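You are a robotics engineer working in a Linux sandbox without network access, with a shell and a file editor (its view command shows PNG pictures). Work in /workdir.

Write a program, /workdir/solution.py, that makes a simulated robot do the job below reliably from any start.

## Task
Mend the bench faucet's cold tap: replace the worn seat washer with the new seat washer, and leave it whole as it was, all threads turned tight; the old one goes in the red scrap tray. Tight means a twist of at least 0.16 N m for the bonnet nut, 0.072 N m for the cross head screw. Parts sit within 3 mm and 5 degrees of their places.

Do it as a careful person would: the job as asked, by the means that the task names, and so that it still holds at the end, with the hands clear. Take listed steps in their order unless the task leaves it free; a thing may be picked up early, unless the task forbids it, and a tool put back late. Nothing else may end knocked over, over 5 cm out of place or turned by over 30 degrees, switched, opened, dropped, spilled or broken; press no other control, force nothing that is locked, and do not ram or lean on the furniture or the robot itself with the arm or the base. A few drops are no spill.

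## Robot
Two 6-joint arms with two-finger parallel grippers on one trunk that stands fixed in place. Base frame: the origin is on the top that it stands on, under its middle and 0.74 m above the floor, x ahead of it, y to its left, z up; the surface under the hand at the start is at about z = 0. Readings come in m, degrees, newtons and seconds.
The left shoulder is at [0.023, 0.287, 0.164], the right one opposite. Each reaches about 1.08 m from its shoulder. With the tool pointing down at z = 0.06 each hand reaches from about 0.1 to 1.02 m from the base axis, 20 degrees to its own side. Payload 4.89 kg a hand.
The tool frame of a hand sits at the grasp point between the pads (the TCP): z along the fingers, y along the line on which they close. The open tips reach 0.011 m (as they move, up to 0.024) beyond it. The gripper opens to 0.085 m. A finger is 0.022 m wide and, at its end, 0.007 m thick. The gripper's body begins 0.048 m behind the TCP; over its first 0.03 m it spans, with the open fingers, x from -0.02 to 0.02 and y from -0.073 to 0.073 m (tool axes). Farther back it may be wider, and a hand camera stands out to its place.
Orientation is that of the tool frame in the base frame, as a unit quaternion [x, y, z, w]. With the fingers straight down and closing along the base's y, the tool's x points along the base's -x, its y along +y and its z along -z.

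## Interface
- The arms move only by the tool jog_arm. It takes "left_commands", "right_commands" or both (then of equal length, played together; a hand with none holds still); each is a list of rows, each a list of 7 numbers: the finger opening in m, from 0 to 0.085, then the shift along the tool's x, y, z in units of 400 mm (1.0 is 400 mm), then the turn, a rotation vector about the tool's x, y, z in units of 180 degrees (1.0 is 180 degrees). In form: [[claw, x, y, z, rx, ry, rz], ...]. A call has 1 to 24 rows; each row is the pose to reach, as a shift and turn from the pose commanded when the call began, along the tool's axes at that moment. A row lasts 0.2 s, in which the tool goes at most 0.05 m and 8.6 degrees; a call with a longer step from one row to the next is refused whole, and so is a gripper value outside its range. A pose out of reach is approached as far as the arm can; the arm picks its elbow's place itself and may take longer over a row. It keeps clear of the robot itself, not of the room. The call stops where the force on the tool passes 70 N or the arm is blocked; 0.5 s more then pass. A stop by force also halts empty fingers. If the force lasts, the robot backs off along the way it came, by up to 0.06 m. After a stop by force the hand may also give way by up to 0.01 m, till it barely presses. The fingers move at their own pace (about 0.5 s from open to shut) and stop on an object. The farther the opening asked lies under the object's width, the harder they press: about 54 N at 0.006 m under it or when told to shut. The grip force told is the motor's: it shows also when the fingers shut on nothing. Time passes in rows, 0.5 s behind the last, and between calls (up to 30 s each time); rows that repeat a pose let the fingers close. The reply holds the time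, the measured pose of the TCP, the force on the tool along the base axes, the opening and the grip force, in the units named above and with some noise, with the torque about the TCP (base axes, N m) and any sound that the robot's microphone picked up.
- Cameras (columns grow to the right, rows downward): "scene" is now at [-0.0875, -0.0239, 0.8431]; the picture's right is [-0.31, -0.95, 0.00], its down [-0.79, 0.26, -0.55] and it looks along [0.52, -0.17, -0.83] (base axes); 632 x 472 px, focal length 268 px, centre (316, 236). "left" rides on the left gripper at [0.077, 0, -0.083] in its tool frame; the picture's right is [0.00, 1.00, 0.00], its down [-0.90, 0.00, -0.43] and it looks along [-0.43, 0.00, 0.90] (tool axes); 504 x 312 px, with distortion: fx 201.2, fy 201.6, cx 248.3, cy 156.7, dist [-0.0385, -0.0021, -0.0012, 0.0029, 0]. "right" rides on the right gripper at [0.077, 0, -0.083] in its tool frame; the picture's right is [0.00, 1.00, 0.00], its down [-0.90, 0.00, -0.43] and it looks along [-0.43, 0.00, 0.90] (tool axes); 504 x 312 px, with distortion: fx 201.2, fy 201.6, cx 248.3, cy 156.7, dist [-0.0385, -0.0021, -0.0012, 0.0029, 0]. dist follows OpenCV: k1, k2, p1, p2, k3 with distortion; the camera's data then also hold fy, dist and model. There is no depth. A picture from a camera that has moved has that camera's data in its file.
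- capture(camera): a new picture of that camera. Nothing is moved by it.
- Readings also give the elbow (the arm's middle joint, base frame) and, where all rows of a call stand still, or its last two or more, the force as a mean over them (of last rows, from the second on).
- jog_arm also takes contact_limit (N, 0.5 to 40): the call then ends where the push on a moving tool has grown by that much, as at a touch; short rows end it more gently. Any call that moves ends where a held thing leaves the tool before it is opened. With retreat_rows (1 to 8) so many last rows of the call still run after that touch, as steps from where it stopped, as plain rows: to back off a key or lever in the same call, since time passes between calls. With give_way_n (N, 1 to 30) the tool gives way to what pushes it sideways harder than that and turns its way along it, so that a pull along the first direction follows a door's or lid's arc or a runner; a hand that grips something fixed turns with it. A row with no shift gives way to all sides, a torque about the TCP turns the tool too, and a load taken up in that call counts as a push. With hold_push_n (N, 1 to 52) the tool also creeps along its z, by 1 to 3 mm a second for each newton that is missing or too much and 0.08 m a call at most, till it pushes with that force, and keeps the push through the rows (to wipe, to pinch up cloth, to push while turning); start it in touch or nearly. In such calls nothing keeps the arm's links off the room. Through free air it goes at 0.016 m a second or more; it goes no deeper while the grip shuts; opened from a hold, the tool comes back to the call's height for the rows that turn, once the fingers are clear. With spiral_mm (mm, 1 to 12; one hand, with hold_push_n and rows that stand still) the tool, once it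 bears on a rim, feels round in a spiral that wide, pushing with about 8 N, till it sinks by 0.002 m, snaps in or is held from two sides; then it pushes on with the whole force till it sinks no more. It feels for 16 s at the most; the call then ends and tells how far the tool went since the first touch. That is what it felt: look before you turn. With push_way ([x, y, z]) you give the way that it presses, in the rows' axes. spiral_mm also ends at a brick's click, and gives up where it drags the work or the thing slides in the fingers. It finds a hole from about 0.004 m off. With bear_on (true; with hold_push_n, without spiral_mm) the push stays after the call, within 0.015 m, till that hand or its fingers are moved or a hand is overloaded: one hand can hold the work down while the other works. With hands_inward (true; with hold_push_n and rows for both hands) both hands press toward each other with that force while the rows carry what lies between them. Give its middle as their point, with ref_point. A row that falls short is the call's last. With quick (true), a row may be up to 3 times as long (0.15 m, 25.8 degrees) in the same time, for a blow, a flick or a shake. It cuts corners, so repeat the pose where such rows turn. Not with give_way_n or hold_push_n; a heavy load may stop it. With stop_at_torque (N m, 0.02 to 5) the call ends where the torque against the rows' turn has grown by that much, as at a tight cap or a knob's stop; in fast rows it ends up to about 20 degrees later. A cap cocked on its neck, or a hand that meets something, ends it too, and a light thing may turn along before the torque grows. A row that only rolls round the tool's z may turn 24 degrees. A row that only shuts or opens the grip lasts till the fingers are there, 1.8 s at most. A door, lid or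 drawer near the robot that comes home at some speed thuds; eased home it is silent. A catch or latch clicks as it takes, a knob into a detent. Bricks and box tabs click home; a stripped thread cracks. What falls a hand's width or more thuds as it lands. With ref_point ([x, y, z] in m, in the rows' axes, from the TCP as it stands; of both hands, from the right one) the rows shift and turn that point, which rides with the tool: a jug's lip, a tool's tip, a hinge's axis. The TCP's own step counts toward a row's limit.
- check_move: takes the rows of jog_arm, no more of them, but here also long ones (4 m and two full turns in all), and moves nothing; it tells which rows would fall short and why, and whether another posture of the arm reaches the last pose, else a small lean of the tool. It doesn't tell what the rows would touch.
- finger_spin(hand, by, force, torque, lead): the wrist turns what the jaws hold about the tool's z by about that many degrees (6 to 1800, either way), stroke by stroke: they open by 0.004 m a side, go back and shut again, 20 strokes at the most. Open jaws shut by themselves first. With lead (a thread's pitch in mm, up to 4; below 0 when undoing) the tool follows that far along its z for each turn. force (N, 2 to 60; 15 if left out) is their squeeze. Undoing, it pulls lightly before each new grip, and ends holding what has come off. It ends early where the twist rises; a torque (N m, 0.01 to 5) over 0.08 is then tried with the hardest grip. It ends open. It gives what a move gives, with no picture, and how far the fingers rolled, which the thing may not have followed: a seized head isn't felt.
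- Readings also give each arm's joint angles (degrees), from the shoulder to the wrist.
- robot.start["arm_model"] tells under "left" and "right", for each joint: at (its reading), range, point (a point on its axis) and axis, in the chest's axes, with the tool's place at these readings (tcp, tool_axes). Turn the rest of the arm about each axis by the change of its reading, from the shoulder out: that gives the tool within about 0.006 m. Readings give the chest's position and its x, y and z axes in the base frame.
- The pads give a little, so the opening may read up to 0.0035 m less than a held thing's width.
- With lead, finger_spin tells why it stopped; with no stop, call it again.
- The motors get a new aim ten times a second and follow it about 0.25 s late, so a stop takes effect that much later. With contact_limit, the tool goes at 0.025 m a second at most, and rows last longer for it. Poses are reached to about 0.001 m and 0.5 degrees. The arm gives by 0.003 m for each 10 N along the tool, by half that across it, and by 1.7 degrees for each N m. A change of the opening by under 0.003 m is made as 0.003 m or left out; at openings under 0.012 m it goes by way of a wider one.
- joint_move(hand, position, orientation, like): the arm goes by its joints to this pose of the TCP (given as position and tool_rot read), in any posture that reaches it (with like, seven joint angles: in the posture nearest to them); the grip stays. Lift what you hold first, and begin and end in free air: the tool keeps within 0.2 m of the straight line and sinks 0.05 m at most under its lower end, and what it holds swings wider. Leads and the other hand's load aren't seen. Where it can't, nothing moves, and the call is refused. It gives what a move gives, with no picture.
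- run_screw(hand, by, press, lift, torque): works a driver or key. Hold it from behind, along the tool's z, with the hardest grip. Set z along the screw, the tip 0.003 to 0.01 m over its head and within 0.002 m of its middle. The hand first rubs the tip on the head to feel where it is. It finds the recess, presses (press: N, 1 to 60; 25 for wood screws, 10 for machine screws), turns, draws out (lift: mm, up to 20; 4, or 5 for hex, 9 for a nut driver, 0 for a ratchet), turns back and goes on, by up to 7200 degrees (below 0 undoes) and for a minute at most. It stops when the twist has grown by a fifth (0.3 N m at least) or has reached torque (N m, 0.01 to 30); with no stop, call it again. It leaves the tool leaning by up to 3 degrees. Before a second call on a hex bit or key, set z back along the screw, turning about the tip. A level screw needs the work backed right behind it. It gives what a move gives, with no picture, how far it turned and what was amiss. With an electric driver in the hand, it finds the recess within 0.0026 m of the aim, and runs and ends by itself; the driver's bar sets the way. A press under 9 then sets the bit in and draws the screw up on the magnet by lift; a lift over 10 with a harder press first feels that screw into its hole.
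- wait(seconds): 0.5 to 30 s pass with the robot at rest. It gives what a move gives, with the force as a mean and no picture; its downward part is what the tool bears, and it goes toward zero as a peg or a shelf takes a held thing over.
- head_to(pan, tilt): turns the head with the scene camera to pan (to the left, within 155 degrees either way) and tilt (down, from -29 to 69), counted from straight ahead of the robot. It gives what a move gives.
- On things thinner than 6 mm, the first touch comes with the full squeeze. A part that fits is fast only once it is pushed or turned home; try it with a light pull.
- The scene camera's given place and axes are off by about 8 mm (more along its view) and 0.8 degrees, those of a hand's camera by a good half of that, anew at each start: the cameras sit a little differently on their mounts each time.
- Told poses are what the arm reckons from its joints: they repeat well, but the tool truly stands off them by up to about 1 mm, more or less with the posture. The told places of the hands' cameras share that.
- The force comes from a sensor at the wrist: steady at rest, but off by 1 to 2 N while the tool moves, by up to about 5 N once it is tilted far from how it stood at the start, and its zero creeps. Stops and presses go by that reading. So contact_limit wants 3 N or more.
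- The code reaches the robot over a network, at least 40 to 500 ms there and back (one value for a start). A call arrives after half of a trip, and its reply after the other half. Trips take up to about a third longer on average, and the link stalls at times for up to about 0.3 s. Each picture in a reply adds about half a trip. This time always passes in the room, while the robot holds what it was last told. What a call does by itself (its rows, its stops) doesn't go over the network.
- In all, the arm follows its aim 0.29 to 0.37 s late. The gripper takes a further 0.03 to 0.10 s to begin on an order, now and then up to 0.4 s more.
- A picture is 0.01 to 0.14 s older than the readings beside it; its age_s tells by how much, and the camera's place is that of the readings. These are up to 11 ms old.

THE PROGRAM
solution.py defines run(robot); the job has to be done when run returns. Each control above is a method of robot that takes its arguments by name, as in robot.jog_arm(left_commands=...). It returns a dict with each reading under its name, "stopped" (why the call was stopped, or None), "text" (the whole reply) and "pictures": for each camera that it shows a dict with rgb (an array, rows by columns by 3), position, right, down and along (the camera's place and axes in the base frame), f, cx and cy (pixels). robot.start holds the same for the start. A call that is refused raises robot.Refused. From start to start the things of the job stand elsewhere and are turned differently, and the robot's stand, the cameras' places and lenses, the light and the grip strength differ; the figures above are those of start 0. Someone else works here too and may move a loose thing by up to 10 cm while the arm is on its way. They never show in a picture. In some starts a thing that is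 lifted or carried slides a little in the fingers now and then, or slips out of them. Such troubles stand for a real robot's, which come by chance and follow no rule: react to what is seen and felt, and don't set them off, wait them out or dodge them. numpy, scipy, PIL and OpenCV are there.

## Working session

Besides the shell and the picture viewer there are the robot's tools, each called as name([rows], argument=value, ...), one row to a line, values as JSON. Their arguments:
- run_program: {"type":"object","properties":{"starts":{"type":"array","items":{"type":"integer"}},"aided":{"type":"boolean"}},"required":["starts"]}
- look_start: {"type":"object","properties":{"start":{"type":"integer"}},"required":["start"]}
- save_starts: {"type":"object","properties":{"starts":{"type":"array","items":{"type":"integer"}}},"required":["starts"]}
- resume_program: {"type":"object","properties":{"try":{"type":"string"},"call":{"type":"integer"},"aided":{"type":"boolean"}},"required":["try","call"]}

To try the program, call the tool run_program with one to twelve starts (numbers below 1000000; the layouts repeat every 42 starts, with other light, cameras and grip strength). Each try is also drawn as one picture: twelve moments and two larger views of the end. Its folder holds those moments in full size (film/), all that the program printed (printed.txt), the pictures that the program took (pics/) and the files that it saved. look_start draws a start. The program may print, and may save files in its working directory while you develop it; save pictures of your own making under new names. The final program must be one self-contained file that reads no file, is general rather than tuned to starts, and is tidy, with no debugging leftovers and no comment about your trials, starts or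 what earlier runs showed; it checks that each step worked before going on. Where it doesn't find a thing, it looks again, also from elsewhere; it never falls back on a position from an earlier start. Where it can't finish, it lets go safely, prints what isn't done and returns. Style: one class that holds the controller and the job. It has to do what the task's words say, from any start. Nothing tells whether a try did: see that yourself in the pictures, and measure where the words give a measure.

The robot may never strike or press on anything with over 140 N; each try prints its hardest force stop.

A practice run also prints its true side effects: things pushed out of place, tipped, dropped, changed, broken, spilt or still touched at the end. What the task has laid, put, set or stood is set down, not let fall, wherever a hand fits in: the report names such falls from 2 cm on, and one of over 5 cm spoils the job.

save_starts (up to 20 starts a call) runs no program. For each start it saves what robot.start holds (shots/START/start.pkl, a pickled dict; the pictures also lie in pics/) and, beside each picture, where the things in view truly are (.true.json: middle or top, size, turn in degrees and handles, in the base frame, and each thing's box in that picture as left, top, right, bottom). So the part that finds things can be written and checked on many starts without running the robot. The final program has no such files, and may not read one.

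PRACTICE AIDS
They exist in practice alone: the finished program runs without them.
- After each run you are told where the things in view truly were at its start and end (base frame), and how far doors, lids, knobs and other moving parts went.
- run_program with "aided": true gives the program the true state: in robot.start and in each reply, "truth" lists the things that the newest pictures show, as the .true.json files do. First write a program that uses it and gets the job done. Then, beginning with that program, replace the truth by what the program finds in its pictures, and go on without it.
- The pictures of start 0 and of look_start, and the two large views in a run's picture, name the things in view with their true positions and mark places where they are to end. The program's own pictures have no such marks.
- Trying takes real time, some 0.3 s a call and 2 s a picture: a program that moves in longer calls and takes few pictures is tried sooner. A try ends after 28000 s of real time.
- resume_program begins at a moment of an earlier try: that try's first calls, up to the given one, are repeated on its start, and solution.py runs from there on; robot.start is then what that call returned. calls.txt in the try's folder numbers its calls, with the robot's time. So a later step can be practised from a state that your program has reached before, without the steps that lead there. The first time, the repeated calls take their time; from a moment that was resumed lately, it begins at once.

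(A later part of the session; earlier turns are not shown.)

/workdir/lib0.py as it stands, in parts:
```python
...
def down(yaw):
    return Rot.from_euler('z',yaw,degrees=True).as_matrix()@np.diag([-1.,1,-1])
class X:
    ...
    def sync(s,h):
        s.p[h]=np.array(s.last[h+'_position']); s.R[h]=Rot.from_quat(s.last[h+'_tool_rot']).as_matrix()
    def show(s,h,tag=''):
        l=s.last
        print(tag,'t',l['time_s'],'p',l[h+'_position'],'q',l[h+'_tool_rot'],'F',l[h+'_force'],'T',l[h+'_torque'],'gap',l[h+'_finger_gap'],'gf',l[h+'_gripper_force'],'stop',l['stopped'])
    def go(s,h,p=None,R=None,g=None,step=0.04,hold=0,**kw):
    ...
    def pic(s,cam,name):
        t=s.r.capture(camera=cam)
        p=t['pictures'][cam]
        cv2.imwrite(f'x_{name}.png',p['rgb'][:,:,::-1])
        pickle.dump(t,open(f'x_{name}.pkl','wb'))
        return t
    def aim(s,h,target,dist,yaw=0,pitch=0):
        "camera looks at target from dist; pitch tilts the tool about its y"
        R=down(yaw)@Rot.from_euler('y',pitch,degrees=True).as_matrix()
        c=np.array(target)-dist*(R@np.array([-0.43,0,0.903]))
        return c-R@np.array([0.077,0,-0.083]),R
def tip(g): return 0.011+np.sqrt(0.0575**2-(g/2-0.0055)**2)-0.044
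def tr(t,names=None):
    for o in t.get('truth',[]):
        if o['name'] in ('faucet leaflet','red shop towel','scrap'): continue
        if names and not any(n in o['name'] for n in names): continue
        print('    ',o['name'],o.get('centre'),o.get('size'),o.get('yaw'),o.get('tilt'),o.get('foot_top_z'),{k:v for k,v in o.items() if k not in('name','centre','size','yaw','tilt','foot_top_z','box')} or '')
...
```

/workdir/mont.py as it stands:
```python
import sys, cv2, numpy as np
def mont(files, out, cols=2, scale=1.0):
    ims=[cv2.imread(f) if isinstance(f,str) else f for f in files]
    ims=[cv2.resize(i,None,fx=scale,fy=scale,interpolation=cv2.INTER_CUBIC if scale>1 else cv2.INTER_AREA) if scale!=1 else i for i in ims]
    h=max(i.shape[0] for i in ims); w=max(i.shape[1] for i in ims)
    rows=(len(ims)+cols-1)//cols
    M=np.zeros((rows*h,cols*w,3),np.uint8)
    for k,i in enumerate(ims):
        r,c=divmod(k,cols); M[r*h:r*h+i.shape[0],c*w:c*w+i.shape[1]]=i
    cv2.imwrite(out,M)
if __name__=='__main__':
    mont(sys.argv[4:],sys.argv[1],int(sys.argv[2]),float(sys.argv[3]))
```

View /workdir/v/m.png

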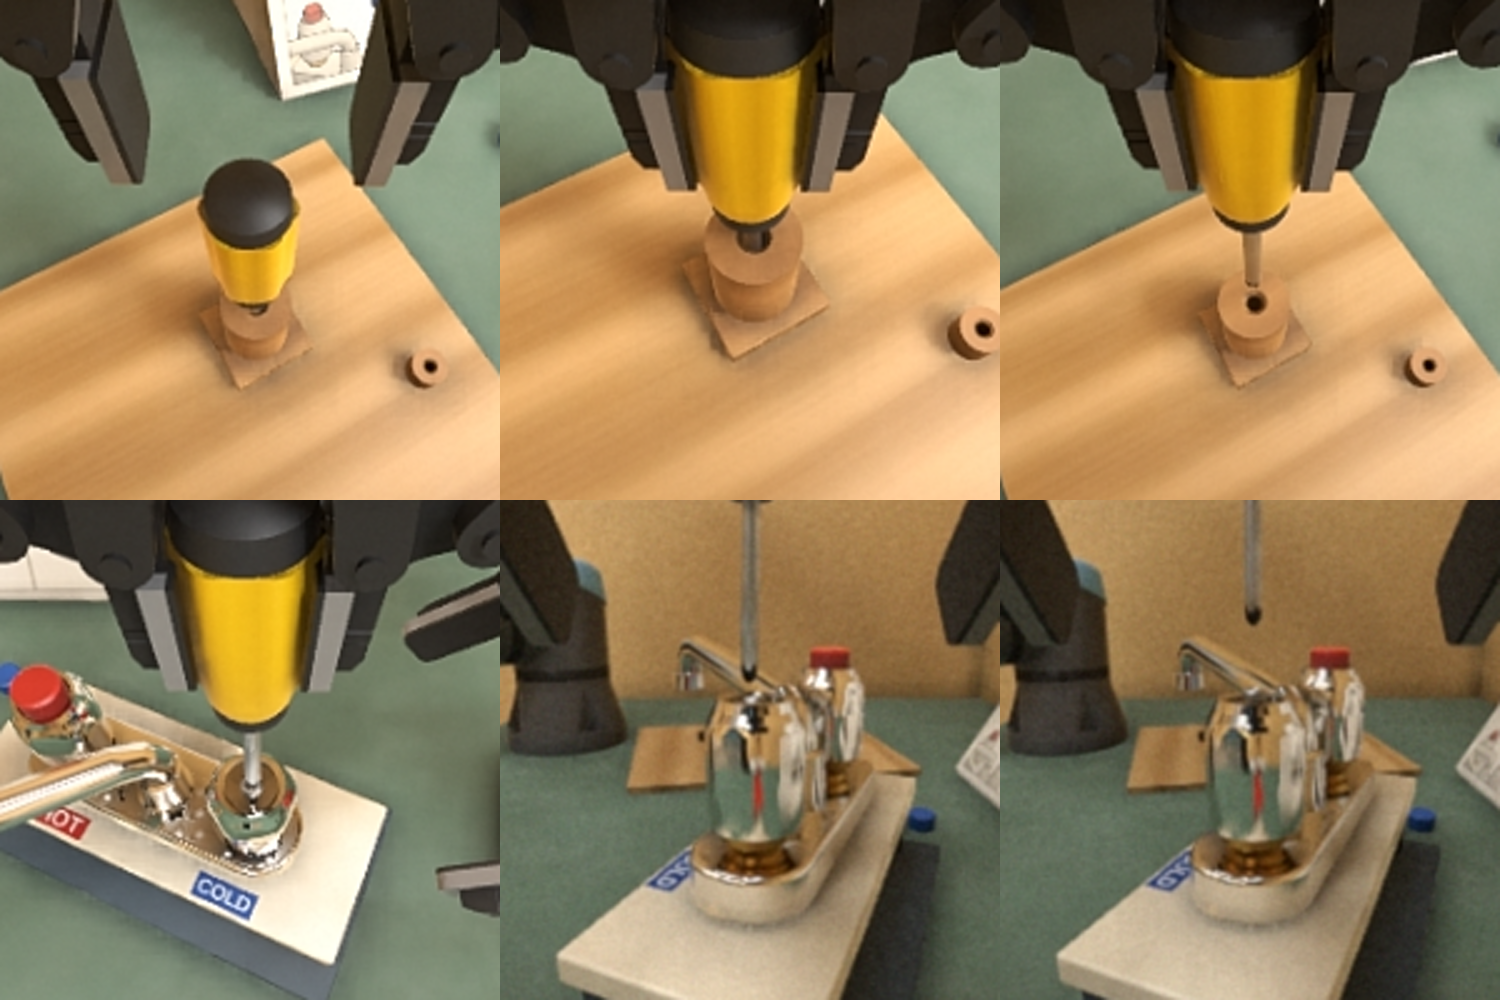

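```bash
cd /workdir; cat >> lib0.py <<'EOF'
def tail(t):
    print('   |',' | '.join(l for l in t['text'].split('\n') if not l.startswith(('left_','right_','chest','head pan','time_s'))))
EOF
cat lib0.py > solution.py; cat >> solution.py <<'EOF'
def run(robot):
    x=X(robot); h='left'; x.g[h]=0.0
    H=np.array([0.308,-0.040,0.0]); Z=np.array([0,0,1.])
    top=0.144
    for k in range(4):
        x.sync(h); x.go(h,x.p[h]+0.004*Z); x.go(h,H+(top+0.107+0.006)*Z,down(0),hold=1)
        x.last=robot.run_screw(hand=h,by=-720,press=10,lift=4); x.show(h); tail(x.last)
        t=x.pic('right',f'r{k+1}'); tr(t,['driver','screw','handle'])
        top=[o for o in t['truth'] if o['name']=='cross head screw'][0]['foot_top_z'][1]
    x.sync(h); x.go(h,x.p[h]+0.02*Z,step=0.005); t=x.pic('right',f'r5'); tr(t,['driver','screw','handle']); x.pic(h,'s5')
EOF
```

```text
(no output)
```

resume_program(try="006_start4", call=71, aided=true)

```text
start 4: the program ran to its end; ended at 424 s after 19 calls; force stops 0; side effects: bf driver is still touched; picture: runs/007_start4/film.png
truly, at the start (base frame, m): bench faucet middle [0.301, 0.018, 0.077], turned -114.0 degrees; new seat washer middle [0.24, 0.387, 0.015], turned 81.0 degrees; fluted cold handle middle [0.308, -0.04, 0.116], turned -114.0 degrees; blue button cap middle [0.308, -0.04, 0.144], turned -114.0 degrees; scrap top [0.31, -0.283, 0.004], turned -103.0 degrees; faucet leaflet middle [0.616, 0.075, 0.133], turned -90.0 degrees; short cross screwdriver middle [0.376, 0.357, 0.086], turned -80.0 degrees; red scrap tray middle [0.31, -0.283, 0.011], turned -103.0 degrees
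truly, at the end (base frame, m): bench faucet middle [0.301, 0.018, 0.077], turned -114.0 degrees; fluted cold handle middle [0.308, -0.04, 0.116], turned -114.0 degrees; blue button cap middle [0.441, 0.149, 0.007], turned -114.0 degrees; bonnet nut middle [0.308, -0.04, 0.099], turned -114.0 degrees; cross head screw middle [0.307, -0.04, 0.138], turned 117.0 degrees; scrap top [0.31, -0.283, 0.004], turned -103.0 degrees; short cross screwdriver middle [0.307, -0.039, 0.236], turned 29.0 degrees; red scrap tray middle [0.31, -0.283, 0.011], turned -103.0 degrees; faucet leaflet middle [0.616, 0.075, 0.133], turned -90.0 degrees; red shop towel middle [0.323, -0.524, 0.018], its own corners [[0.279, -0.515, 0.001], [0.243, -0.582, 0.015], [0.361, -0.673, 0.003], [0.341, -0.397, 0.001]], 33% lying open
 t 245.1 p [0.3083, -0.0391, 0.2545] q [0.733, -0.68, -0.008, -0.006] F [-0.1, 0.6, -1.6] T [-0.1, -0.02, -0.01] gap 0.0259 gf 38.4 stop None
   | turned: -181.0
     fluted cold handle [0.308, -0.04, 0.116] [0.04, 0.04, 0.048] -114.0 0 [0.092, 0.14] 
     cross head screw [0.308, -0.04, 0.137] [0.009, 0.009, 0.015] -56.0 0 [0.13, 0.145] 
     short cross screwdriver [0.308, -0.04, 0.215] [0.03, 0.027, 0.137] 34.0 0 [0.147, 0.284] 
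 t 308.2 p [0.3079, -0.0387, 0.2521] q [0.324, 0.946, 0.001, 0.004] F [-0.3, 0.1, -1.2] T [-0.05, -0.06, 0.01] gap 0.0259 gf 38.7 stop None
   | turned: -719.0
     fluted cold handle [0.308, -0.04, 0.116] [0.04, 0.04, 0.048] -114.0 0 [0.092, 0.14] 
     cross head screw [0.308, -0.04, 0.138] [0.009, 0.009, 0.015] -174.0 0 [0.131, 0.146] 
     short cross screwdriver [0.307, -0.039, 0.213] [0.03, 0.027, 0.137] -98.0 1 [0.145, 0.282] 
 t 370.3 p [0.3072, -0.0388, 0.2553] q [0.711, -0.703, -0.007, -0.006] F [-0.3, 0.0, -2.1] T [-0.01, -0.04, 0.0] gap 0.0259 gf 38.9 stop None
   | turned: -131.0
     fluted cold handle [0.308, -0.04, 0.116] [0.04, 0.04, 0.048] -114.0 0 [0.092, 0.14] 
     cross head screw [0.307, -0.04, 0.138] [0.009, 0.009, 0.015] 32.0 0 [0.131, 0.146] 
     short cross screwdriver [0.307, -0.04, 0.216] [0.03, 0.027, 0.137] 31.0 0 [0.148, 0.285] 
 t 422.4 p [0.308, -0.0389, 0.2553] q [-0.704, 0.71, 0.009, 0.007] F [-0.6, 0.1, -2.0] T [-0.04, -0.08, 0.0] gap 0.0259 gf 38.6 stop None
   | turned: -271.0
     fluted cold handle [0.308, -0.04, 0.116] [0.04, 0.04, 0.048] -114.0 0 [0.092, 0.14] 
     cross head screw [0.307, -0.04, 0.138] [0.009, 0.009, 0.015] 117.0 0 [0.131, 0.146] 
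     short cross screwdriver [0.308, -0.04, 0.217] [0.03, 0.027, 0.137] 29.0 0 [0.148, 0.285] 
     fluted cold handle [0.308, -0.04, 0.116] [0.04, 0.04, 0.048] -114.0 0 [0.092, 0.14] 
     cross head screw [0.307, -0.04, 0.138] [0.009, 0.009, 0.015] 117.0 0 [0.131, 0.146] 
     short cross screwdriver [0.307, -0.039, 0.236] [0.03, 0.027, 0.137] 29.0 0 [0.168, 0.305]
```

```bash
cd /workdir; ls -l --time-style=full-iso runs/00[567]*/calls.txt runs/00[567]*/solution.py; cat lib0.py > solution.py; cat >> solution.py <<'EOF'
def run(robot):
    x=X(robot); h='left'; x.g[h]=0.0
    H=np.array([0.308,-0.040,0.0]); Z=np.array([0,0,1.])
    S=np.array([0.376,0.357,0])
    x.go(h,H+0.29*Z,down(0)); x.go(h,S+0.29*Z,down(-20)); x.go(h,S+0.175*Z,hold=2); t=x.pic(h,'s0'); tr(t,['driver'])
    x.go(h,S+0.120*Z,step=0.005,contact_limit=5); x.show(h)
    x.go(h,g=0.05,hold=3); x.go(h,S+0.22*Z); t=x.pic(h,'s1'); tr(t,['driver'])
    x.go(h,H+0.22*Z,down(66),0.06); t=x.pic(h,'h0')
    x.go(h,H+0.132*Z,hold=2); x.show(h)
    x.go(h,g=0.0,hold=4); x.show(h,'grip'); t=x.pic(h,'h1'); tr(t,['screw','handle'])
    for k in range(6):
        x.go(h,x.p[h]+0.002*Z,hold=1); x.show(h,'pull')
    t=x.pic('right','r0'); tr(t,['screw','handle','nut','cart'])
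    x.go(h,H+0.19*Z,step=0.01); t=x.pic('right','r1'); tr(t,['screw','handle','nut','cart'])
    P=np.array([0.44,0.22,0])
    x.go(h,H+0.25*Z); x.go(h,P+0.25*Z,down(0));x.go(h,P+0.045*Z);x.go(h,P+0.03*Z,step=0.002,contact_limit=4); x.show(h,'down')
    x.go(h,g=0.06,hold=3); x.go(h,P+0.1*Z); t=x.pic(h,'h2'); tr(t,['screw','handle'])
    x.go(h,P+0.22*Z); x.go(h,H+0.22*Z,down(66)); x.go(h,H+0.16*Z,hold=2); t=x.pic(h,'n0'); tr(t,['nut','cart','wash']); x.pic('right','r2')
    x.go(h,H+0.2*Z)
    p,R=x.aim(h,H+0.12*Z,0.135,66,25); x.go(h,[p[0],p[1],0.2],R); x.go(h,p,R,hold=2); t=x.pic(h,f'n1'); 
    x.go(h,H+0.2*Z,down(66))
EOF
```

```text
-rw-r--r-- 1 agent agent  928 1970-01-01 00:00:00.000000000 +0000 runs/005_start4/calls.txt
-rw-r--r-- 1 agent agent 4367 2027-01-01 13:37:03.185751912 +0000 runs/005_start4/solution.py
-rw-r--r-- 1 agent agent 1317 1970-01-01 00:00:00.000000000 +0000 runs/006_start4/calls.txt
-rw-r--r-- 1 agent agent 3824 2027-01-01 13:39:12.693067892 +0000 runs/006_start4/solution.py
-rw-r--r-- 1 agent agent 1629 1970-01-01 00:00:00.000000000 +0000 runs/007_start4/calls.txt
-rw-r--r-- 1 agent agent 3649 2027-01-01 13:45:06.414961602 +0000 runs/007_start4/solution.py
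```

resume_program(try="007_start4", call=90, aided=true)

```text
start 4: the program ran to its end; ended at 475 s after 39 calls; force stops 0; side effects: none; picture: runs/008_start4/film.png
truly, at the start (base frame, m): bench faucet middle [0.301, 0.018, 0.077], turned -114.0 degrees; new seat washer middle [0.24, 0.387, 0.015], turned 81.0 degrees; fluted cold handle middle [0.308, -0.04, 0.116], turned -114.0 degrees; blue button cap middle [0.308, -0.04, 0.144], turned -114.0 degrees; scrap top [0.31, -0.283, 0.004], turned -103.0 degrees; faucet leaflet middle [0.616, 0.075, 0.133], turned -90.0 degrees; short cross screwdriver middle [0.376, 0.357, 0.086], turned -80.0 degrees; red scrap tray middle [0.31, -0.283, 0.011], turned -103.0 degrees
truly, at the end (base frame, m): bench faucet middle [0.301, 0.018, 0.077], turned -114.0 degrees; fluted cold handle middle [0.442, 0.219, 0.024], turned -179.0 degrees; blue button cap middle [0.441, 0.149, 0.007], turned -114.0 degrees; cold stem cartridge middle [0.308, -0.04, 0.114], turned -114.0 degrees; bonnet nut middle [0.308, -0.04, 0.099], turned -114.0 degrees; scrap top [0.31, -0.283, 0.004], turned -103.0 degrees; red scrap tray middle [0.31, -0.283, 0.011], turned -103.0 degrees; faucet leaflet middle [0.616, 0.075, 0.133], turned -90.0 degrees; short cross screwdriver middle [0.377, 0.356, 0.086], turned -80.0 degrees; red shop towel middle [0.323, -0.524, 0.018], its own corners [[0.279, -0.515, 0.001], [0.243, -0.582, 0.015], [0.361, -0.673, 0.003], [0.341, -0.397, 0.001]], 33% lying open; faucet parts board middle [0.313, 0.366, 0.03], turned -80.0 degrees
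ad screw [0.308, -0.04, 0.138] [0.009, 0.009, 0.015] 118.0 0 [0.131, 0.146] 
     short cross screwdriver [0.377, 0.356, 0.086] [0.03, 0.027, 0.137] -80.0 1 [0.017, 0.154] 
pull t 446.2 p [0.3076, -0.0402, 0.1328] q [-0.543, 0.84, 0.001, -0.001] F [0.0, -0.1, -1.2] T [-0.01, 0.0, 0.01] gap 0.0396 gf 39.2 stop None
pull t 447.3 p [0.3075, -0.0404, 0.1355] q [-0.543, 0.84, 0.001, -0.001] F [-0.1, 0.1, -1.7] T [-0.03, -0.01, 0.0] gap 0.0396 gf 38.7 stop None
pull t 448.4 p [0.3074, -0.0404, 0.137] q [-0.543, 0.84, 0.001, -0.001] F [-0.3, -0.2, -1.9] T [0.01, -0.04, 0.0] gap 0.0396 gf 38.8 stop None
pull t 449.5 p [0.3075, -0.0404, 0.1388] q [-0.543, 0.84, 0.001, -0.001] F [-0.1, -0.1, -1.9] T [0.0, 0.0, 0.0] gap 0.0396 gf 39.0 stop None
pull t 450.5 p [0.3078, -0.0404, 0.1416] q [-0.543, 0.84, 0.001, -0.001] F [-0.5, 0.2, -2.1] T [-0.05, -0.06, 0.01] gap 0.0396 gf 39.3 stop None
pull t 451.6 p [0.3074, -0.0404, 0.1433] q [-0.543, 0.84, 0.001, -0.001] F [-0.1, 0.5, -1.9] T [-0.1, 0.0, 0.02] gap 0.0396 gf 38.8 stop None
     fluted cold handle [0.308, -0.04, 0.129] [0.04, 0.04, 0.048] -114.0 0 [0.104, 0.153] 
     bonnet nut [0.308, -0.04, 0.099] [0.028, 0.032, 0.026] -114.0 0 [0.086, 0.113] 
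     cross head screw [0.308, -0.04, 0.146] [0.009, 0.009, 0.015] 118.0 0 [0.138, 0.153] 
     fluted cold handle [0.308, -0.04, 0.175] [0.04, 0.04, 0.048] -114.0 0 [0.15, 0.199] 
     cold stem cartridge [0.308, -0.04, 0.114] [0.021, 0.021, 0.041] -114.0 0 [0.093, 0.134] 
     bonnet nut [0.308, -0.04, 0.099] [0.028, 0.032, 0.026] -114.0 0 [0.086, 0.113] 
     cross head screw [0.308, -0.04, 0.192] [0.009, 0.009, 0.015] 118.0 0 [0.184, 0.199] 
     short cross screwdriver [0.377, 0.356, 0.086] [0.03, 0.027, 0.137] -80.0 1 [0.017, 0.154] 
down t 460.6 p [0.4398, 0.2194, 0.0391] q [-0.001, 1.0, -0.001, 0.0] F [0.0, -0.3, -0.9] T [0.02, 0.01, 0.01] gap 0.0396 gf 38.8 stop stopped in row 5 (left hand): the force on the tool changed by as much as was asked; the commanded pose now lies on the row's line, as far along as the tool got
     fluted cold handle [0.442, 0.219, 0.024] [0.04, 0.04, 0.048] -179.0 0 [0.0, 0.049] 
     cross head screw [0.441, 0.219, 0.042] [0.009, 0.009, 0.015] 52.0 0 [0.034, 0.049] 
     short cross screwdriver [0.377, 0.356, 0.086] [0.03, 0.027, 0.137] -80.0 1 [0.017, 0.154] 
     cold stem cartridge [0.308, -0.04, 0.114] [0.021, 0.021, 0.041] -114.0 0 [0.093, 0.134] 
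     bonnet nut [0.308, -0.04, 0.099] [0.028, 0.032, 0.026] -114.0 0 [0.086, 0.113]
```

```bash
cd /workdir; head -12 runs/008_start4/printed.txt | cut -c1-170; python3 -c "
import cv2
from mont import mont
d='runs/008_start4/'
mont([cv2.imread(d+f'x_{i}.png')[::-1,::-1][80:240,172:332].copy() for i in ('h1','r1','r2','h2','n0','n1')],'v/m.png',3,3.5)
"
```

```text
     short cross screwdriver [0.377, 0.357, 0.135] [0.03, 0.027, 0.137] -80.0 1 [0.067, 0.204] 
 t 435.2 p [0.3773, 0.3571, 0.1241] q [0.175, 0.985, -0.002, 0.001] F [0.0, 0.4, 0.5] T [-0.09, 0.04, 0.02] gap 0.0259 gf 39.0 stop stopped in row 11 (left hand): the for
     short cross screwdriver [0.377, 0.356, 0.086] [0.03, 0.027, 0.137] -80.0 1 [0.017, 0.154] 
 t 443.2 p [0.3077, -0.0405, 0.131] q [-0.543, 0.84, 0.001, -0.001] F [-0.1, 0.2, -0.9] T [-0.04, -0.01, 0.02] gap 0.06 gf 0.1 stop None
grip t 445.0 p [0.3074, -0.0404, 0.1309] q [-0.543, 0.84, 0.001, -0.001] F [-0.3, 0.2, -0.6] T [-0.05, -0.07, 0.02] gap 0.0396 gf 38.7 stop None
     fluted cold handle [0.308, -0.04, 0.116] [0.04, 0.04, 0.048] -114.0 0 [0.092, 0.141] 
     cross head screw [0.308, -0.04, 0.138] [0.009, 0.009, 0.015] 118.0 0 [0.131, 0.146] 
     short cross screwdriver [0.377, 0.356, 0.086] [0.03, 0.027, 0.137] -80.0 1 [0.017, 0.154] 
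pull t 446.2 p [0.3076, -0.0402, 0.1328] q [-0.543, 0.84, 0.001, -0.001] F [0.0, -0.1, -1.2] T [-0.01, 0.0, 0.01] gap 0.0396 gf 39.2 stop None
pull t 447.3 p [0.3075, -0.0404, 0.1355] q [-0.543, 0.84, 0.001, -0.001] F [-0.1, 0.1, -1.7] T [-0.03, -0.01, 0.0] gap 0.0396 gf 38.7 stop None
pull t 448.4 p [0.3074, -0.0404, 0.137] q [-0.543, 0.84, 0.001, -0.001] F [-0.3, -0.2, -1.9] T [0.01, -0.04, 0.0] gap 0.0396 gf 38.8 stop None
pull t 449.5 p [0.3075, -0.0404, 0.1388] q [-0.543, 0.84, 0.001, -0.001] F [-0.1, -0.1, -1.9] T [0.0, 0.0, 0.0] gap 0.0396 gf 39.0 stop None
```

View /workdir/v/m.png

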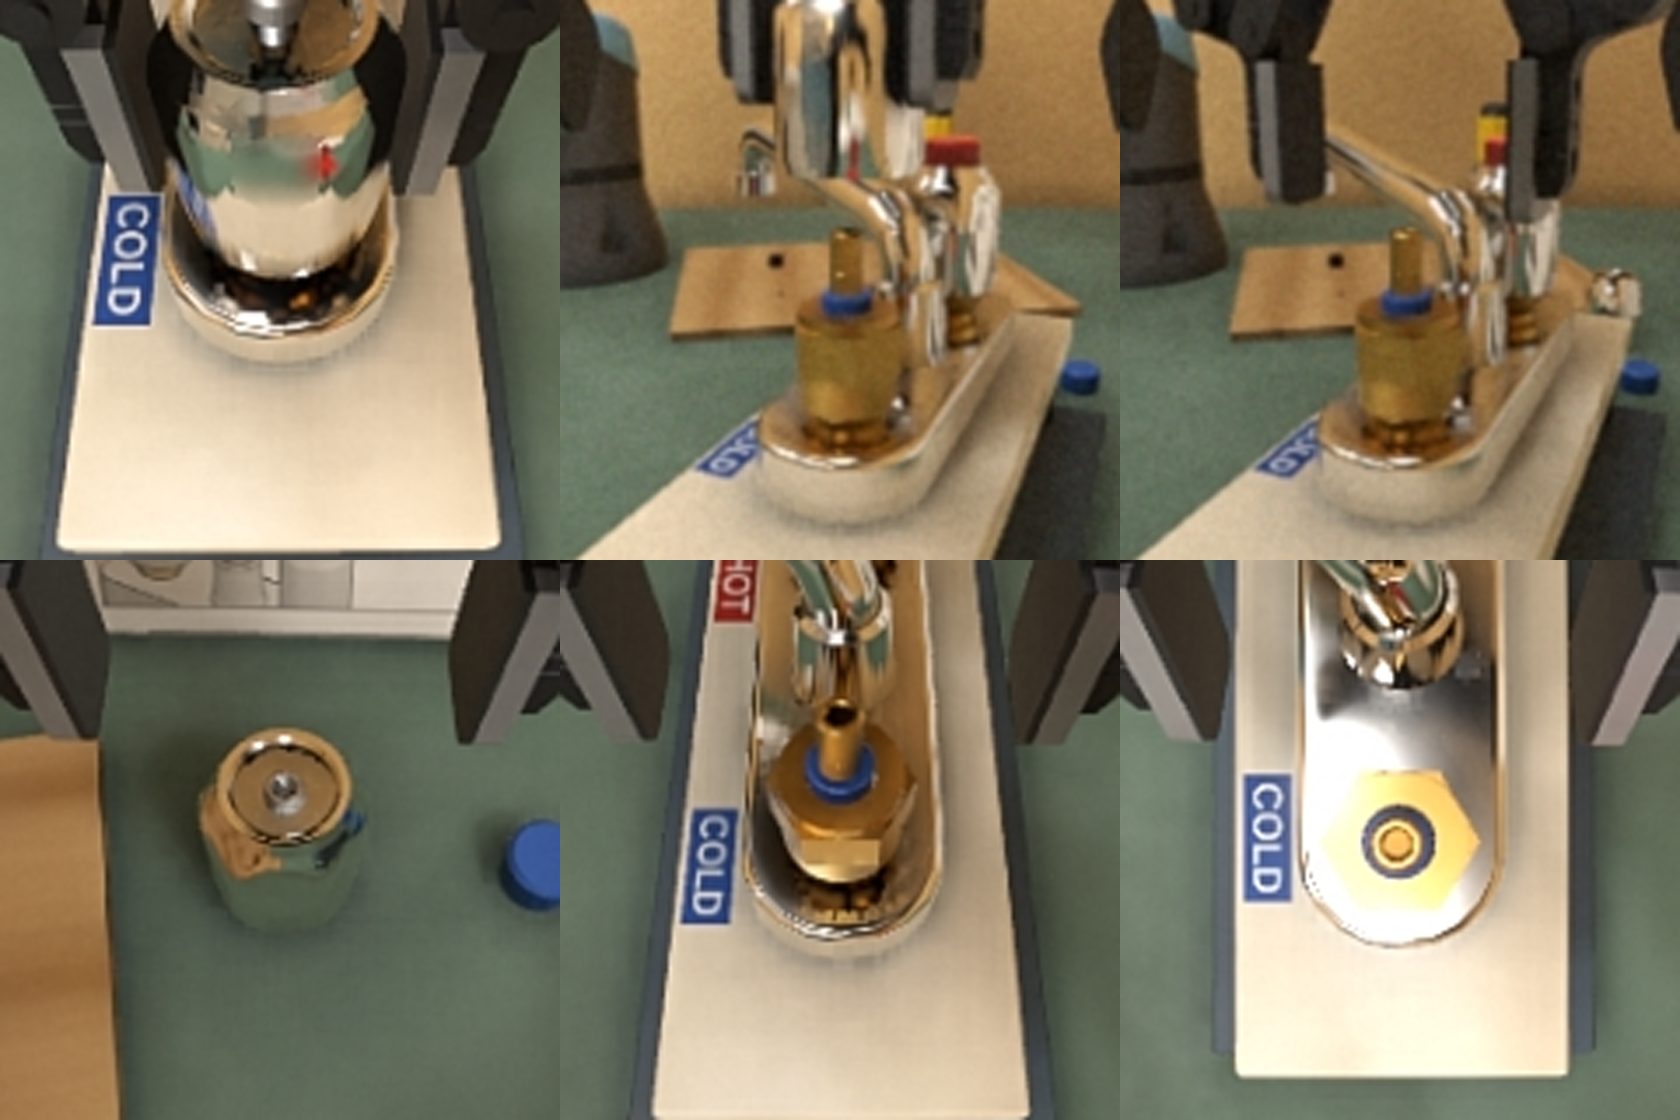

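```bash
cd /workdir; cat lib0.py > solution.py; cat >> solution.py <<'EOF'
def run(robot):
    x=X(robot); h='left'; x.g[h]=0.045
    H=np.array([0.308,-0.040,0.0]); Z=np.array([0,0,1.])
    x.go(h,H+0.16*Z,down(-24)); x.go(h,H+0.119*Z,hold=2); x.show(h)
    x.go(h,g=0.0,hold=4); x.show(h,'grip'); t=x.pic('right','r0'); tr(t,['nut','cart'])
    for k in range(5):
        x.last=robot.finger_spin(hand=h,by=-360,force=30,lead=-1.5); x.show(h); tail(x.last)
        t=x.pic('right',f'r{k+1}'); tr(t,['nut','cart','wash'])
        if x.last['left_gripper_force']>3: break
EOF
```

```text
(no output)
```

resume_program(try="008_start4", call=129, aided=true)

```text
start 4: the program ran to its end; ended at 607 s after 12 calls; force stops 0; side effects: bf bonnet is still touched; picture: runs/009_start4/film.png
truly, at the start (base frame, m): bench faucet middle [0.301, 0.018, 0.077], turned -114.0 degrees; new seat washer middle [0.24, 0.387, 0.015], turned 81.0 degrees; fluted cold handle middle [0.308, -0.04, 0.116], turned -114.0 degrees; blue button cap middle [0.308, -0.04, 0.144], turned -114.0 degrees; scrap top [0.31, -0.283, 0.004], turned -103.0 degrees; faucet leaflet middle [0.616, 0.075, 0.133], turned -90.0 degrees; short cross screwdriver middle [0.376, 0.357, 0.086], turned -80.0 degrees; red scrap tray middle [0.31, -0.283, 0.011], turned -103.0 degrees
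truly, at the end (base frame, m): bench faucet middle [0.301, 0.018, 0.077], turned -114.0 degrees; fluted cold handle middle [0.442, 0.219, 0.024], turned -179.0 degrees; blue button cap middle [0.441, 0.149, 0.007], turned -114.0 degrees; cold stem cartridge middle [0.307, -0.04, 0.114], turned -114.0 degrees; bonnet nut middle [0.307, -0.04, 0.109], turned 16.0 degrees; cross head screw middle [0.441, 0.219, 0.042], turned 52.0 degrees; scrap top [0.31, -0.283, 0.004], turned -103.0 degrees; red scrap tray middle [0.31, -0.283, 0.011], turned -103.0 degrees; faucet leaflet middle [0.616, 0.075, 0.133], turned -90.0 degrees; short cross screwdriver middle [0.377, 0.356, 0.086], turned -80.0 degrees; faucet parts board middle [0.313, 0.366, 0.03], turned -80.0 degrees; red shop towel middle [0.323, -0.524, 0.018], its own corners [[0.279, -0.515, 0.001], [0.243, -0.582, 0.015], [0.361, -0.673, 0.003], [0.341, -0.397, 0.001]], 33% lying open
 t 479.3 p [0.3078, -0.0402, 0.118] q [0.209, 0.978, 0.001, 0.0] F [-0.1, -0.2, -0.6] T [0.01, 0.01, 0.01] gap 0.0449 gf 0.0 stop None
grip t 481.4 p [0.3081, -0.0394, 0.1182] q [0.208, 0.978, 0.002, 0.001] F [0.9, 2.4, -0.1] T [0.05, -0.01, 0.04] gap 0.0281 gf 38.9 stop None
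     bonnet nut [0.308, -0.04, 0.099] [0.028, 0.032, 0.026] -114.0 0 [0.086, 0.113] 
 t 524.7 p [0.3075, -0.0391, 0.12] q [0.208, 0.978, 0.002, 0.001] F [-0.1, -0.4, -0.6] T [0.04, 0.0, 0.01] gap 0.042 gf 0.1 stop None
   | fingers rolled: -360.0 | strokes: 5
     cold stem cartridge [0.307, -0.04, 0.114] [0.021, 0.021, 0.041] -114.0 0 [0.093, 0.134] 
     bonnet nut [0.307, -0.04, 0.101] [0.028, 0.032, 0.026] -114.0 0 [0.088, 0.114] 
 t 560.4 p [0.3074, -0.0393, 0.1218] q [0.207, 0.978, 0.005, 0.004] F [0.4, -0.2, -1.0] T [0.03, 0.05, 0.0] gap 0.042 gf 0.1 stop None
   | fingers rolled: -360.0 | strokes: 4
     cold stem cartridge [0.307, -0.04, 0.114] [0.021, 0.021, 0.041] -114.0 0 [0.093, 0.134] 
     bonnet nut [0.307, -0.04, 0.102] [0.028, 0.032, 0.026] -114.0 0 [0.089, 0.116] 
 t 597.6 p [0.3073, -0.0392, 0.1231] q [0.208, 0.978, 0.007, 0.001] F [0.3, 0.3, -1.0] T [-0.05, 0.04, -0.01] gap 0.042 gf 0.0 stop None
   | fingers rolled: -360.0 | strokes: 4
     cold stem cartridge [0.307, -0.04, 0.114] [0.021, 0.021, 0.041] -114.0 0 [0.093, 0.134] 
     bonnet nut [0.307, -0.04, 0.104] [0.028, 0.032, 0.026] -114.0 0 [0.091, 0.117] 
 t 606.4 p [0.3069, -0.0394, 0.1283] q [0.798, -0.603, -0.003, -0.007] F [0.2, -0.7, -1.3] T [0.08, 0.03, -0.01] gap 0.0281 gf 38.7 stop it has come off its thread and is still held
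   | fingers rolled: -130.0 | strokes: 2 | stopped: it has come off its thread and is still held
     cold stem cartridge [0.307, -0.04, 0.114] [0.021, 0.021, 0.041] -114.0 0 [0.093, 0.134] 
     bonnet nut [0.307, -0.04, 0.109] [0.028, 0.032, 0.026] 16.0 1 [0.095, 0.123]
```

```bash
cd /workdir; cat runs/009*/printed.txt | cut -c1-250; tail -12 runs/009*/calls.txt
```

```text
 t 479.3 p [0.3078, -0.0402, 0.118] q [0.209, 0.978, 0.001, 0.0] F [-0.1, -0.2, -0.6] T [0.01, 0.01, 0.01] gap 0.0449 gf 0.0 stop None
grip t 481.4 p [0.3081, -0.0394, 0.1182] q [0.208, 0.978, 0.002, 0.001] F [0.9, 2.4, -0.1] T [0.05, -0.01, 0.04] gap 0.0281 gf 38.9 stop None
     bonnet nut [0.308, -0.04, 0.099] [0.028, 0.032, 0.026] -114.0 0 [0.086, 0.113] 
 t 524.7 p [0.3075, -0.0391, 0.12] q [0.208, 0.978, 0.002, 0.001] F [-0.1, -0.4, -0.6] T [0.04, 0.0, 0.01] gap 0.042 gf 0.1 stop None
   | fingers rolled: -360.0 | strokes: 5
     cold stem cartridge [0.307, -0.04, 0.114] [0.021, 0.021, 0.041] -114.0 0 [0.093, 0.134] 
     bonnet nut [0.307, -0.04, 0.101] [0.028, 0.032, 0.026] -114.0 0 [0.088, 0.114] 
 t 560.4 p [0.3074, -0.0393, 0.1218] q [0.207, 0.978, 0.005, 0.004] F [0.4, -0.2, -1.0] T [0.03, 0.05, 0.0] gap 0.042 gf 0.1 stop None
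   | fingers rolled: -360.0 | strokes: 4
     cold stem cartridge [0.307, -0.04, 0.114] [0.021, 0.021, 0.041] -114.0 0 [0.093, 0.134] 
     bonnet nut [0.307, -0.04, 0.102] [0.028, 0.032, 0.026] -114.0 0 [0.089, 0.116] 
 t 597.6 p [0.3073, -0.0392, 0.1231] q [0.208, 0.978, 0.007, 0.001] F [0.3, 0.3, -1.0] T [-0.05, 0.04, -0.01] gap 0.042 gf 0.0 stop None
   | fingers rolled: -360.0 | strokes: 4
     cold stem cartridge [0.307, -0.04, 0.114] [0.021, 0.021, 0.041] -114.0 0 [0.093, 0.134] 
     bonnet nut [0.307, -0.04, 0.104] [0.028, 0.032, 0.026] -114.0 0 [0.091, 0.117] 
 t 606.4 p [0.3069, -0.0394, 0.1283] q [0.798, -0.603, -0.003, -0.007] F [0.2, -0.7, -1.3] T [0.08, 0.03, -0.01] gap 0.0281 gf 38.7 stop it has come off its thread and is still held
   | fingers rolled: -130.0 | strokes: 2 | stopped: it has come off its thread and is still held
     cold stem cartridge [0.307, -0.04, 0.114] [0.021, 0.021, 0.041] -114.0 0 [0.093, 0.134] 
     bonnet nut [0.307, -0.04, 0.109] [0.028, 0.032, 0.026] 16.0 1 [0.095, 0.123] 
130 477.9 s jog_arm
131 479.3 s jog_arm
132 481.4 s jog_arm
133 481.5 s capture
134 524.7 s finger_spin
135 524.8 s capture
136 560.4 s finger_spin
137 560.5 s capture
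138 597.6 s finger_spin
139 597.6 s capture
140 606.4 s finger_spin
141 606.5 s capture
```

```bash
cd /workdir; cat lib0.py > solution.py; cat >> solution.py <<'EOF'
def run(robot):
    t0=time.time()
    x=X(robot); h='left'; x.g[h]=0.0
    H=np.array([0.3075,-0.040,0.0]); Z=np.array([0,0,1.])
    x.go(h,H+0.13*Z,down(-106)); x.go(h,H+0.175*Z,step=0.01); x.show(h); t=x.pic('right','r0'); tr(t,['nut','cart','wash'])
    P=np.array([0.44,0.09+0.0,0]); P=np.array([0.2,0.2,0])
    x.go(h,H+0.23*Z); x.go(h,P+0.23*Z,down(0));x.go(h,P+0.04*Z);x.go(h,P+0.025*Z,step=0.002,contact_limit=4); x.show(h,'down')
    x.go(h,g=0.045,hold=3); x.go(h,P+0.07*Z); t=x.pic(h,'n0'); tr(t,['nut'])
    x.go(h,P+0.22*Z); x.go(h,H+0.22*Z,down(66)); x.go(h,H+0.16*Z,hold=2); t=x.pic(h,'c0'); tr(t,['cart','wash']); x.pic('right','r1')
    x.go(h,H+(0.121+tip(0.008))*Z,g=0.025,hold=2); x.go(h,g=0.0,hold=4); x.show(h,'grip'); t=x.pic(h,'c1')
    for k in range(6):
        x.go(h,x.p[h]+0.002*Z,hold=1); x.show(h,'pull')
    t=x.pic('right','r2'); tr(t,['cart','wash'])
    x.go(h,x.p[h]+0.02*Z,hold=1); t=x.pic('right','r3'); tr(t,['cart','wash'])
    P=np.array([0.14,0.2,0])
    x.go(h,H+0.23*Z); x.go(h,P+0.23*Z,down(0));x.go(h,P+0.06*Z);x.go(h,P+0.04*Z,step=0.002,contact_limit=4); x.show(h,'down')
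    x.go(h,g=0.03,hold=3); x.go(h,P+0.08*Z); t=x.pic(h,'c2'); tr(t,['cart'])
    x.go(h,P+0.22*Z,g=0.05); x.go(h,H+0.22*Z,down(66)); x.go(h,H+0.14*Z,hold=2); t=x.pic(h,'w0'); tr(t,['cart','wash']); x.pic('right','r4')
    x.go(h,H+0.2*Z)
    p,R=x.aim(h,H+0.1*Z,0.135,66,25); x.go(h,[p[0],p[1],0.2],R); x.go(h,p,R,hold=2); t=x.pic(h,f'w1'); 
    x.go(h,H+0.2*Z,down(66))
    print('real',time.time()-t0)
EOF
```

```text
(no output)
```

resume_program(try="009_start4", call=141, aided=true)

```text
start 4: the program ran to its end; ended at 657 s after 44 calls; force stops 2, the hardest at 185 N; side effects: none; picture: runs/010_start4/film.png
truly, at the start (base frame, m): bench faucet middle [0.301, 0.018, 0.077], turned -114.0 degrees; new seat washer middle [0.24, 0.387, 0.015], turned 81.0 degrees; fluted cold handle middle [0.308, -0.04, 0.116], turned -114.0 degrees; blue button cap middle [0.308, -0.04, 0.144], turned -114.0 degrees; scrap top [0.31, -0.283, 0.004], turned -103.0 degrees; faucet leaflet middle [0.616, 0.075, 0.133], turned -90.0 degrees; short cross screwdriver middle [0.376, 0.357, 0.086], turned -80.0 degrees; red scrap tray middle [0.31, -0.283, 0.011], turned -103.0 degrees
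truly, at the end (base frame, m): bench faucet middle [0.222, 0.202, 0.077], turned -116.0 degrees; fluted cold handle middle [0.442, 0.219, 0.024], turned -179.0 degrees; blue button cap middle [0.441, 0.149, 0.007], turned -114.0 degrees; cold stem cartridge middle [0.226, 0.144, 0.114], turned -116.0 degrees; bonnet nut middle [0.226, 0.144, 0.104], turned 37.0 degrees; scrap top [0.31, -0.283, 0.004], turned -103.0 degrees; red scrap tray middle [0.31, -0.283, 0.011], turned -103.0 degrees; faucet leaflet middle [0.616, 0.075, 0.133], turned -90.0 degrees; red shop towel middle [0.323, -0.524, 0.018], its own corners [[0.279, -0.515, 0.001], [0.243, -0.582, 0.015], [0.361, -0.673, 0.003], [0.341, -0.397, 0.001]], 33% lying open
 t 609.7 p [0.309, -0.0381, 0.174] q [0.901, -0.434, -0.005, -0.004] F [0.4, -0.4, -1.0] T [0.06, 0.06, -0.01] gap 0.0281 gf 39.2 stop None
     cold stem cartridge [0.307, -0.04, 0.114] [0.021, 0.021, 0.041] -114.0 0 [0.093, 0.134] 
     bonnet nut [0.309, -0.039, 0.155] [0.028, 0.032, 0.026] 39.0 1 [0.141, 0.168] 
down t 614.5 p [0.3111, -0.0411, 0.1051] q [0.902, -0.432, 0.013, 0.01] F [0.3, 1.2, 0.9] T [0.05, 0.12, 0.01] gap 0.0276 gf 38.6 stop stopped in row 2 (left hand): the force on the tool changed by as much as was asked; the commanded pose now lies on the row's line, as far along as the tool got
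     bonnet nut [0.226, 0.144, 0.104] [0.028, 0.032, 0.026] 37.0 0 [0.091, 0.117] 
     cold stem cartridge [0.226, 0.144, 0.114] [0.021, 0.021, 0.041] -116.0 0 [0.093, 0.134] 
grip t 627.3 p [0.3075, -0.0395, 0.1449] q [-0.544, 0.839, -0.002, 0.002] F [0.1, 0.1, -0.7] T [-0.03, 0.02, 0.0] gap 0.0 gf 31.1 stop None
pull t 628.5 p [0.3075, -0.0392, 0.147] q [-0.544, 0.839, -0.002, 0.002] F [0.0, -0.2, -0.8] T [-0.01, 0.02, -0.01] gap 0.0 gf 31.6 stop None
pull t 629.5 p [0.3074, -0.0394, 0.149] q [-0.544, 0.839, -0.002, 0.002] F [0.1, -0.2, -0.9] T [-0.01, 0.0, -0.01] gap 0.0 gf 31.5 stop None
pull t 630.6 p [0.3075, -0.0394, 0.1512] q [-0.544, 0.839, -0.002, 0.002] F [-0.2, -0.1, -0.9] T [-0.02, -0.01, -0.02] gap 0.0 gf 31.7 stop None
pull t 631.7 p [0.3074, -0.0393, 0.1533] q [-0.544, 0.839, -0.002, 0.002] F [0.2, 0.0, -1.4] T [-0.02, 0.04, -0.01] gap 0.0 gf 31.4 stop None
pull t 632.8 p [0.3075, -0.0394, 0.155] q [-0.544, 0.839, -0.002, 0.002] F [0.6, -0.6, -1.2] T [0.05, 0.09, 0.0] gap 0.0 gf 31.5 stop None
pull t 633.8 p [0.3077, -0.0394, 0.1569] q [-0.544, 0.839, -0.002, 0.002] F [0.2, -0.4, -1.3] T [0.04, 0.04, -0.01] gap 0.0 gf 31.6 stop None
     cold stem cartridge [0.226, 0.144, 0.114] [0.021, 0.021, 0.041] -116.0 0 [0.093, 0.134] 
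     cold stem cartridge [0.226, 0.144, 0.114] [0.021, 0.021, 0.041] -116.0 0 [0.093, 0.134] 
down t 642.9 p [0.1394, 0.1989, 0.0443] q [-0.003, 1.0, 0.0, 0.002] F [0.4, 0.3, -0.7] T [-0.08, 0.06, 0.01] gap 0.0 gf 31.5 stop None
     cold stem cartridge [0.226, 0.144, 0.114] [0.021, 0.021, 0.041] -116.0 0 [0.093, 0.134] 
     cold stem cartridge [0.226, 0.144, 0.114] [0.021, 0.021, 0.041] -116.0 0 [0.093, 0.134] 
real 45.275641441345215
```

```bash
cd /workdir; cat runs/010*/printed.txt | cut -c1-170|head -20; python3 -c "
import cv2
from mont import mont
d='runs/010_start4/'
mont([cv2.imread(d+f'x_{i}.png')[::-1,::-1][80:240,172:332].copy() for i in ('r1','r3','r4','n0','c0','c1','c2','w0','w1')],'v/m.png',3,3)
"
```

```text
 t 609.7 p [0.309, -0.0381, 0.174] q [0.901, -0.434, -0.005, -0.004] F [0.4, -0.4, -1.0] T [0.06, 0.06, -0.01] gap 0.0281 gf 39.2 stop None
     cold stem cartridge [0.307, -0.04, 0.114] [0.021, 0.021, 0.041] -114.0 0 [0.093, 0.134] 
     bonnet nut [0.309, -0.039, 0.155] [0.028, 0.032, 0.026] 39.0 1 [0.141, 0.168] 
down t 614.5 p [0.3111, -0.0411, 0.1051] q [0.902, -0.432, 0.013, 0.01] F [0.3, 1.2, 0.9] T [0.05, 0.12, 0.01] gap 0.0276 gf 38.6 stop stopped in row 2 (left hand): the f
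     bonnet nut [0.226, 0.144, 0.104] [0.028, 0.032, 0.026] 37.0 0 [0.091, 0.117] 
     cold stem cartridge [0.226, 0.144, 0.114] [0.021, 0.021, 0.041] -116.0 0 [0.093, 0.134] 
grip t 627.3 p [0.3075, -0.0395, 0.1449] q [-0.544, 0.839, -0.002, 0.002] F [0.1, 0.1, -0.7] T [-0.03, 0.02, 0.0] gap 0.0 gf 31.1 stop None
pull t 628.5 p [0.3075, -0.0392, 0.147] q [-0.544, 0.839, -0.002, 0.002] F [0.0, -0.2, -0.8] T [-0.01, 0.02, -0.01] gap 0.0 gf 31.6 stop None
pull t 629.5 p [0.3074, -0.0394, 0.149] q [-0.544, 0.839, -0.002, 0.002] F [0.1, -0.2, -0.9] T [-0.01, 0.0, -0.01] gap 0.0 gf 31.5 stop None
pull t 630.6 p [0.3075, -0.0394, 0.1512] q [-0.544, 0.839, -0.002, 0.002] F [-0.2, -0.1, -0.9] T [-0.02, -0.01, -0.02] gap 0.0 gf 31.7 stop None
pull t 631.7 p [0.3074, -0.0393, 0.1533] q [-0.544, 0.839, -0.002, 0.002] F [0.2, 0.0, -1.4] T [-0.02, 0.04, -0.01] gap 0.0 gf 31.4 stop None
pull t 632.8 p [0.3075, -0.0394, 0.155] q [-0.544, 0.839, -0.002, 0.002] F [0.6, -0.6, -1.2] T [0.05, 0.09, 0.0] gap 0.0 gf 31.5 stop None
pull t 633.8 p [0.3077, -0.0394, 0.1569] q [-0.544, 0.839, -0.002, 0.002] F [0.2, -0.4, -1.3] T [0.04, 0.04, -0.01] gap 0.0 gf 31.6 stop None
     cold stem cartridge [0.226, 0.144, 0.114] [0.021, 0.021, 0.041] -116.0 0 [0.093, 0.134] 
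     cold stem cartridge [0.226, 0.144, 0.114] [0.021, 0.021, 0.041] -116.0 0 [0.093, 0.134] 
down t 642.9 p [0.1394, 0.1989, 0.0443] q [-0.003, 1.0, 0.0, 0.002] F [0.4, 0.3, -0.7] T [-0.08, 0.06, 0.01] gap 0.0 gf 31.5 stop None
     cold stem cartridge [0.226, 0.144, 0.114] [0.021, 0.021, 0.041] -116.0 0 [0.093, 0.134] 
     cold stem cartridge [0.226, 0.144, 0.114] [0.021, 0.021, 0.041] -116.0 0 [0.093, 0.134] 
real 45.275641441345215
```

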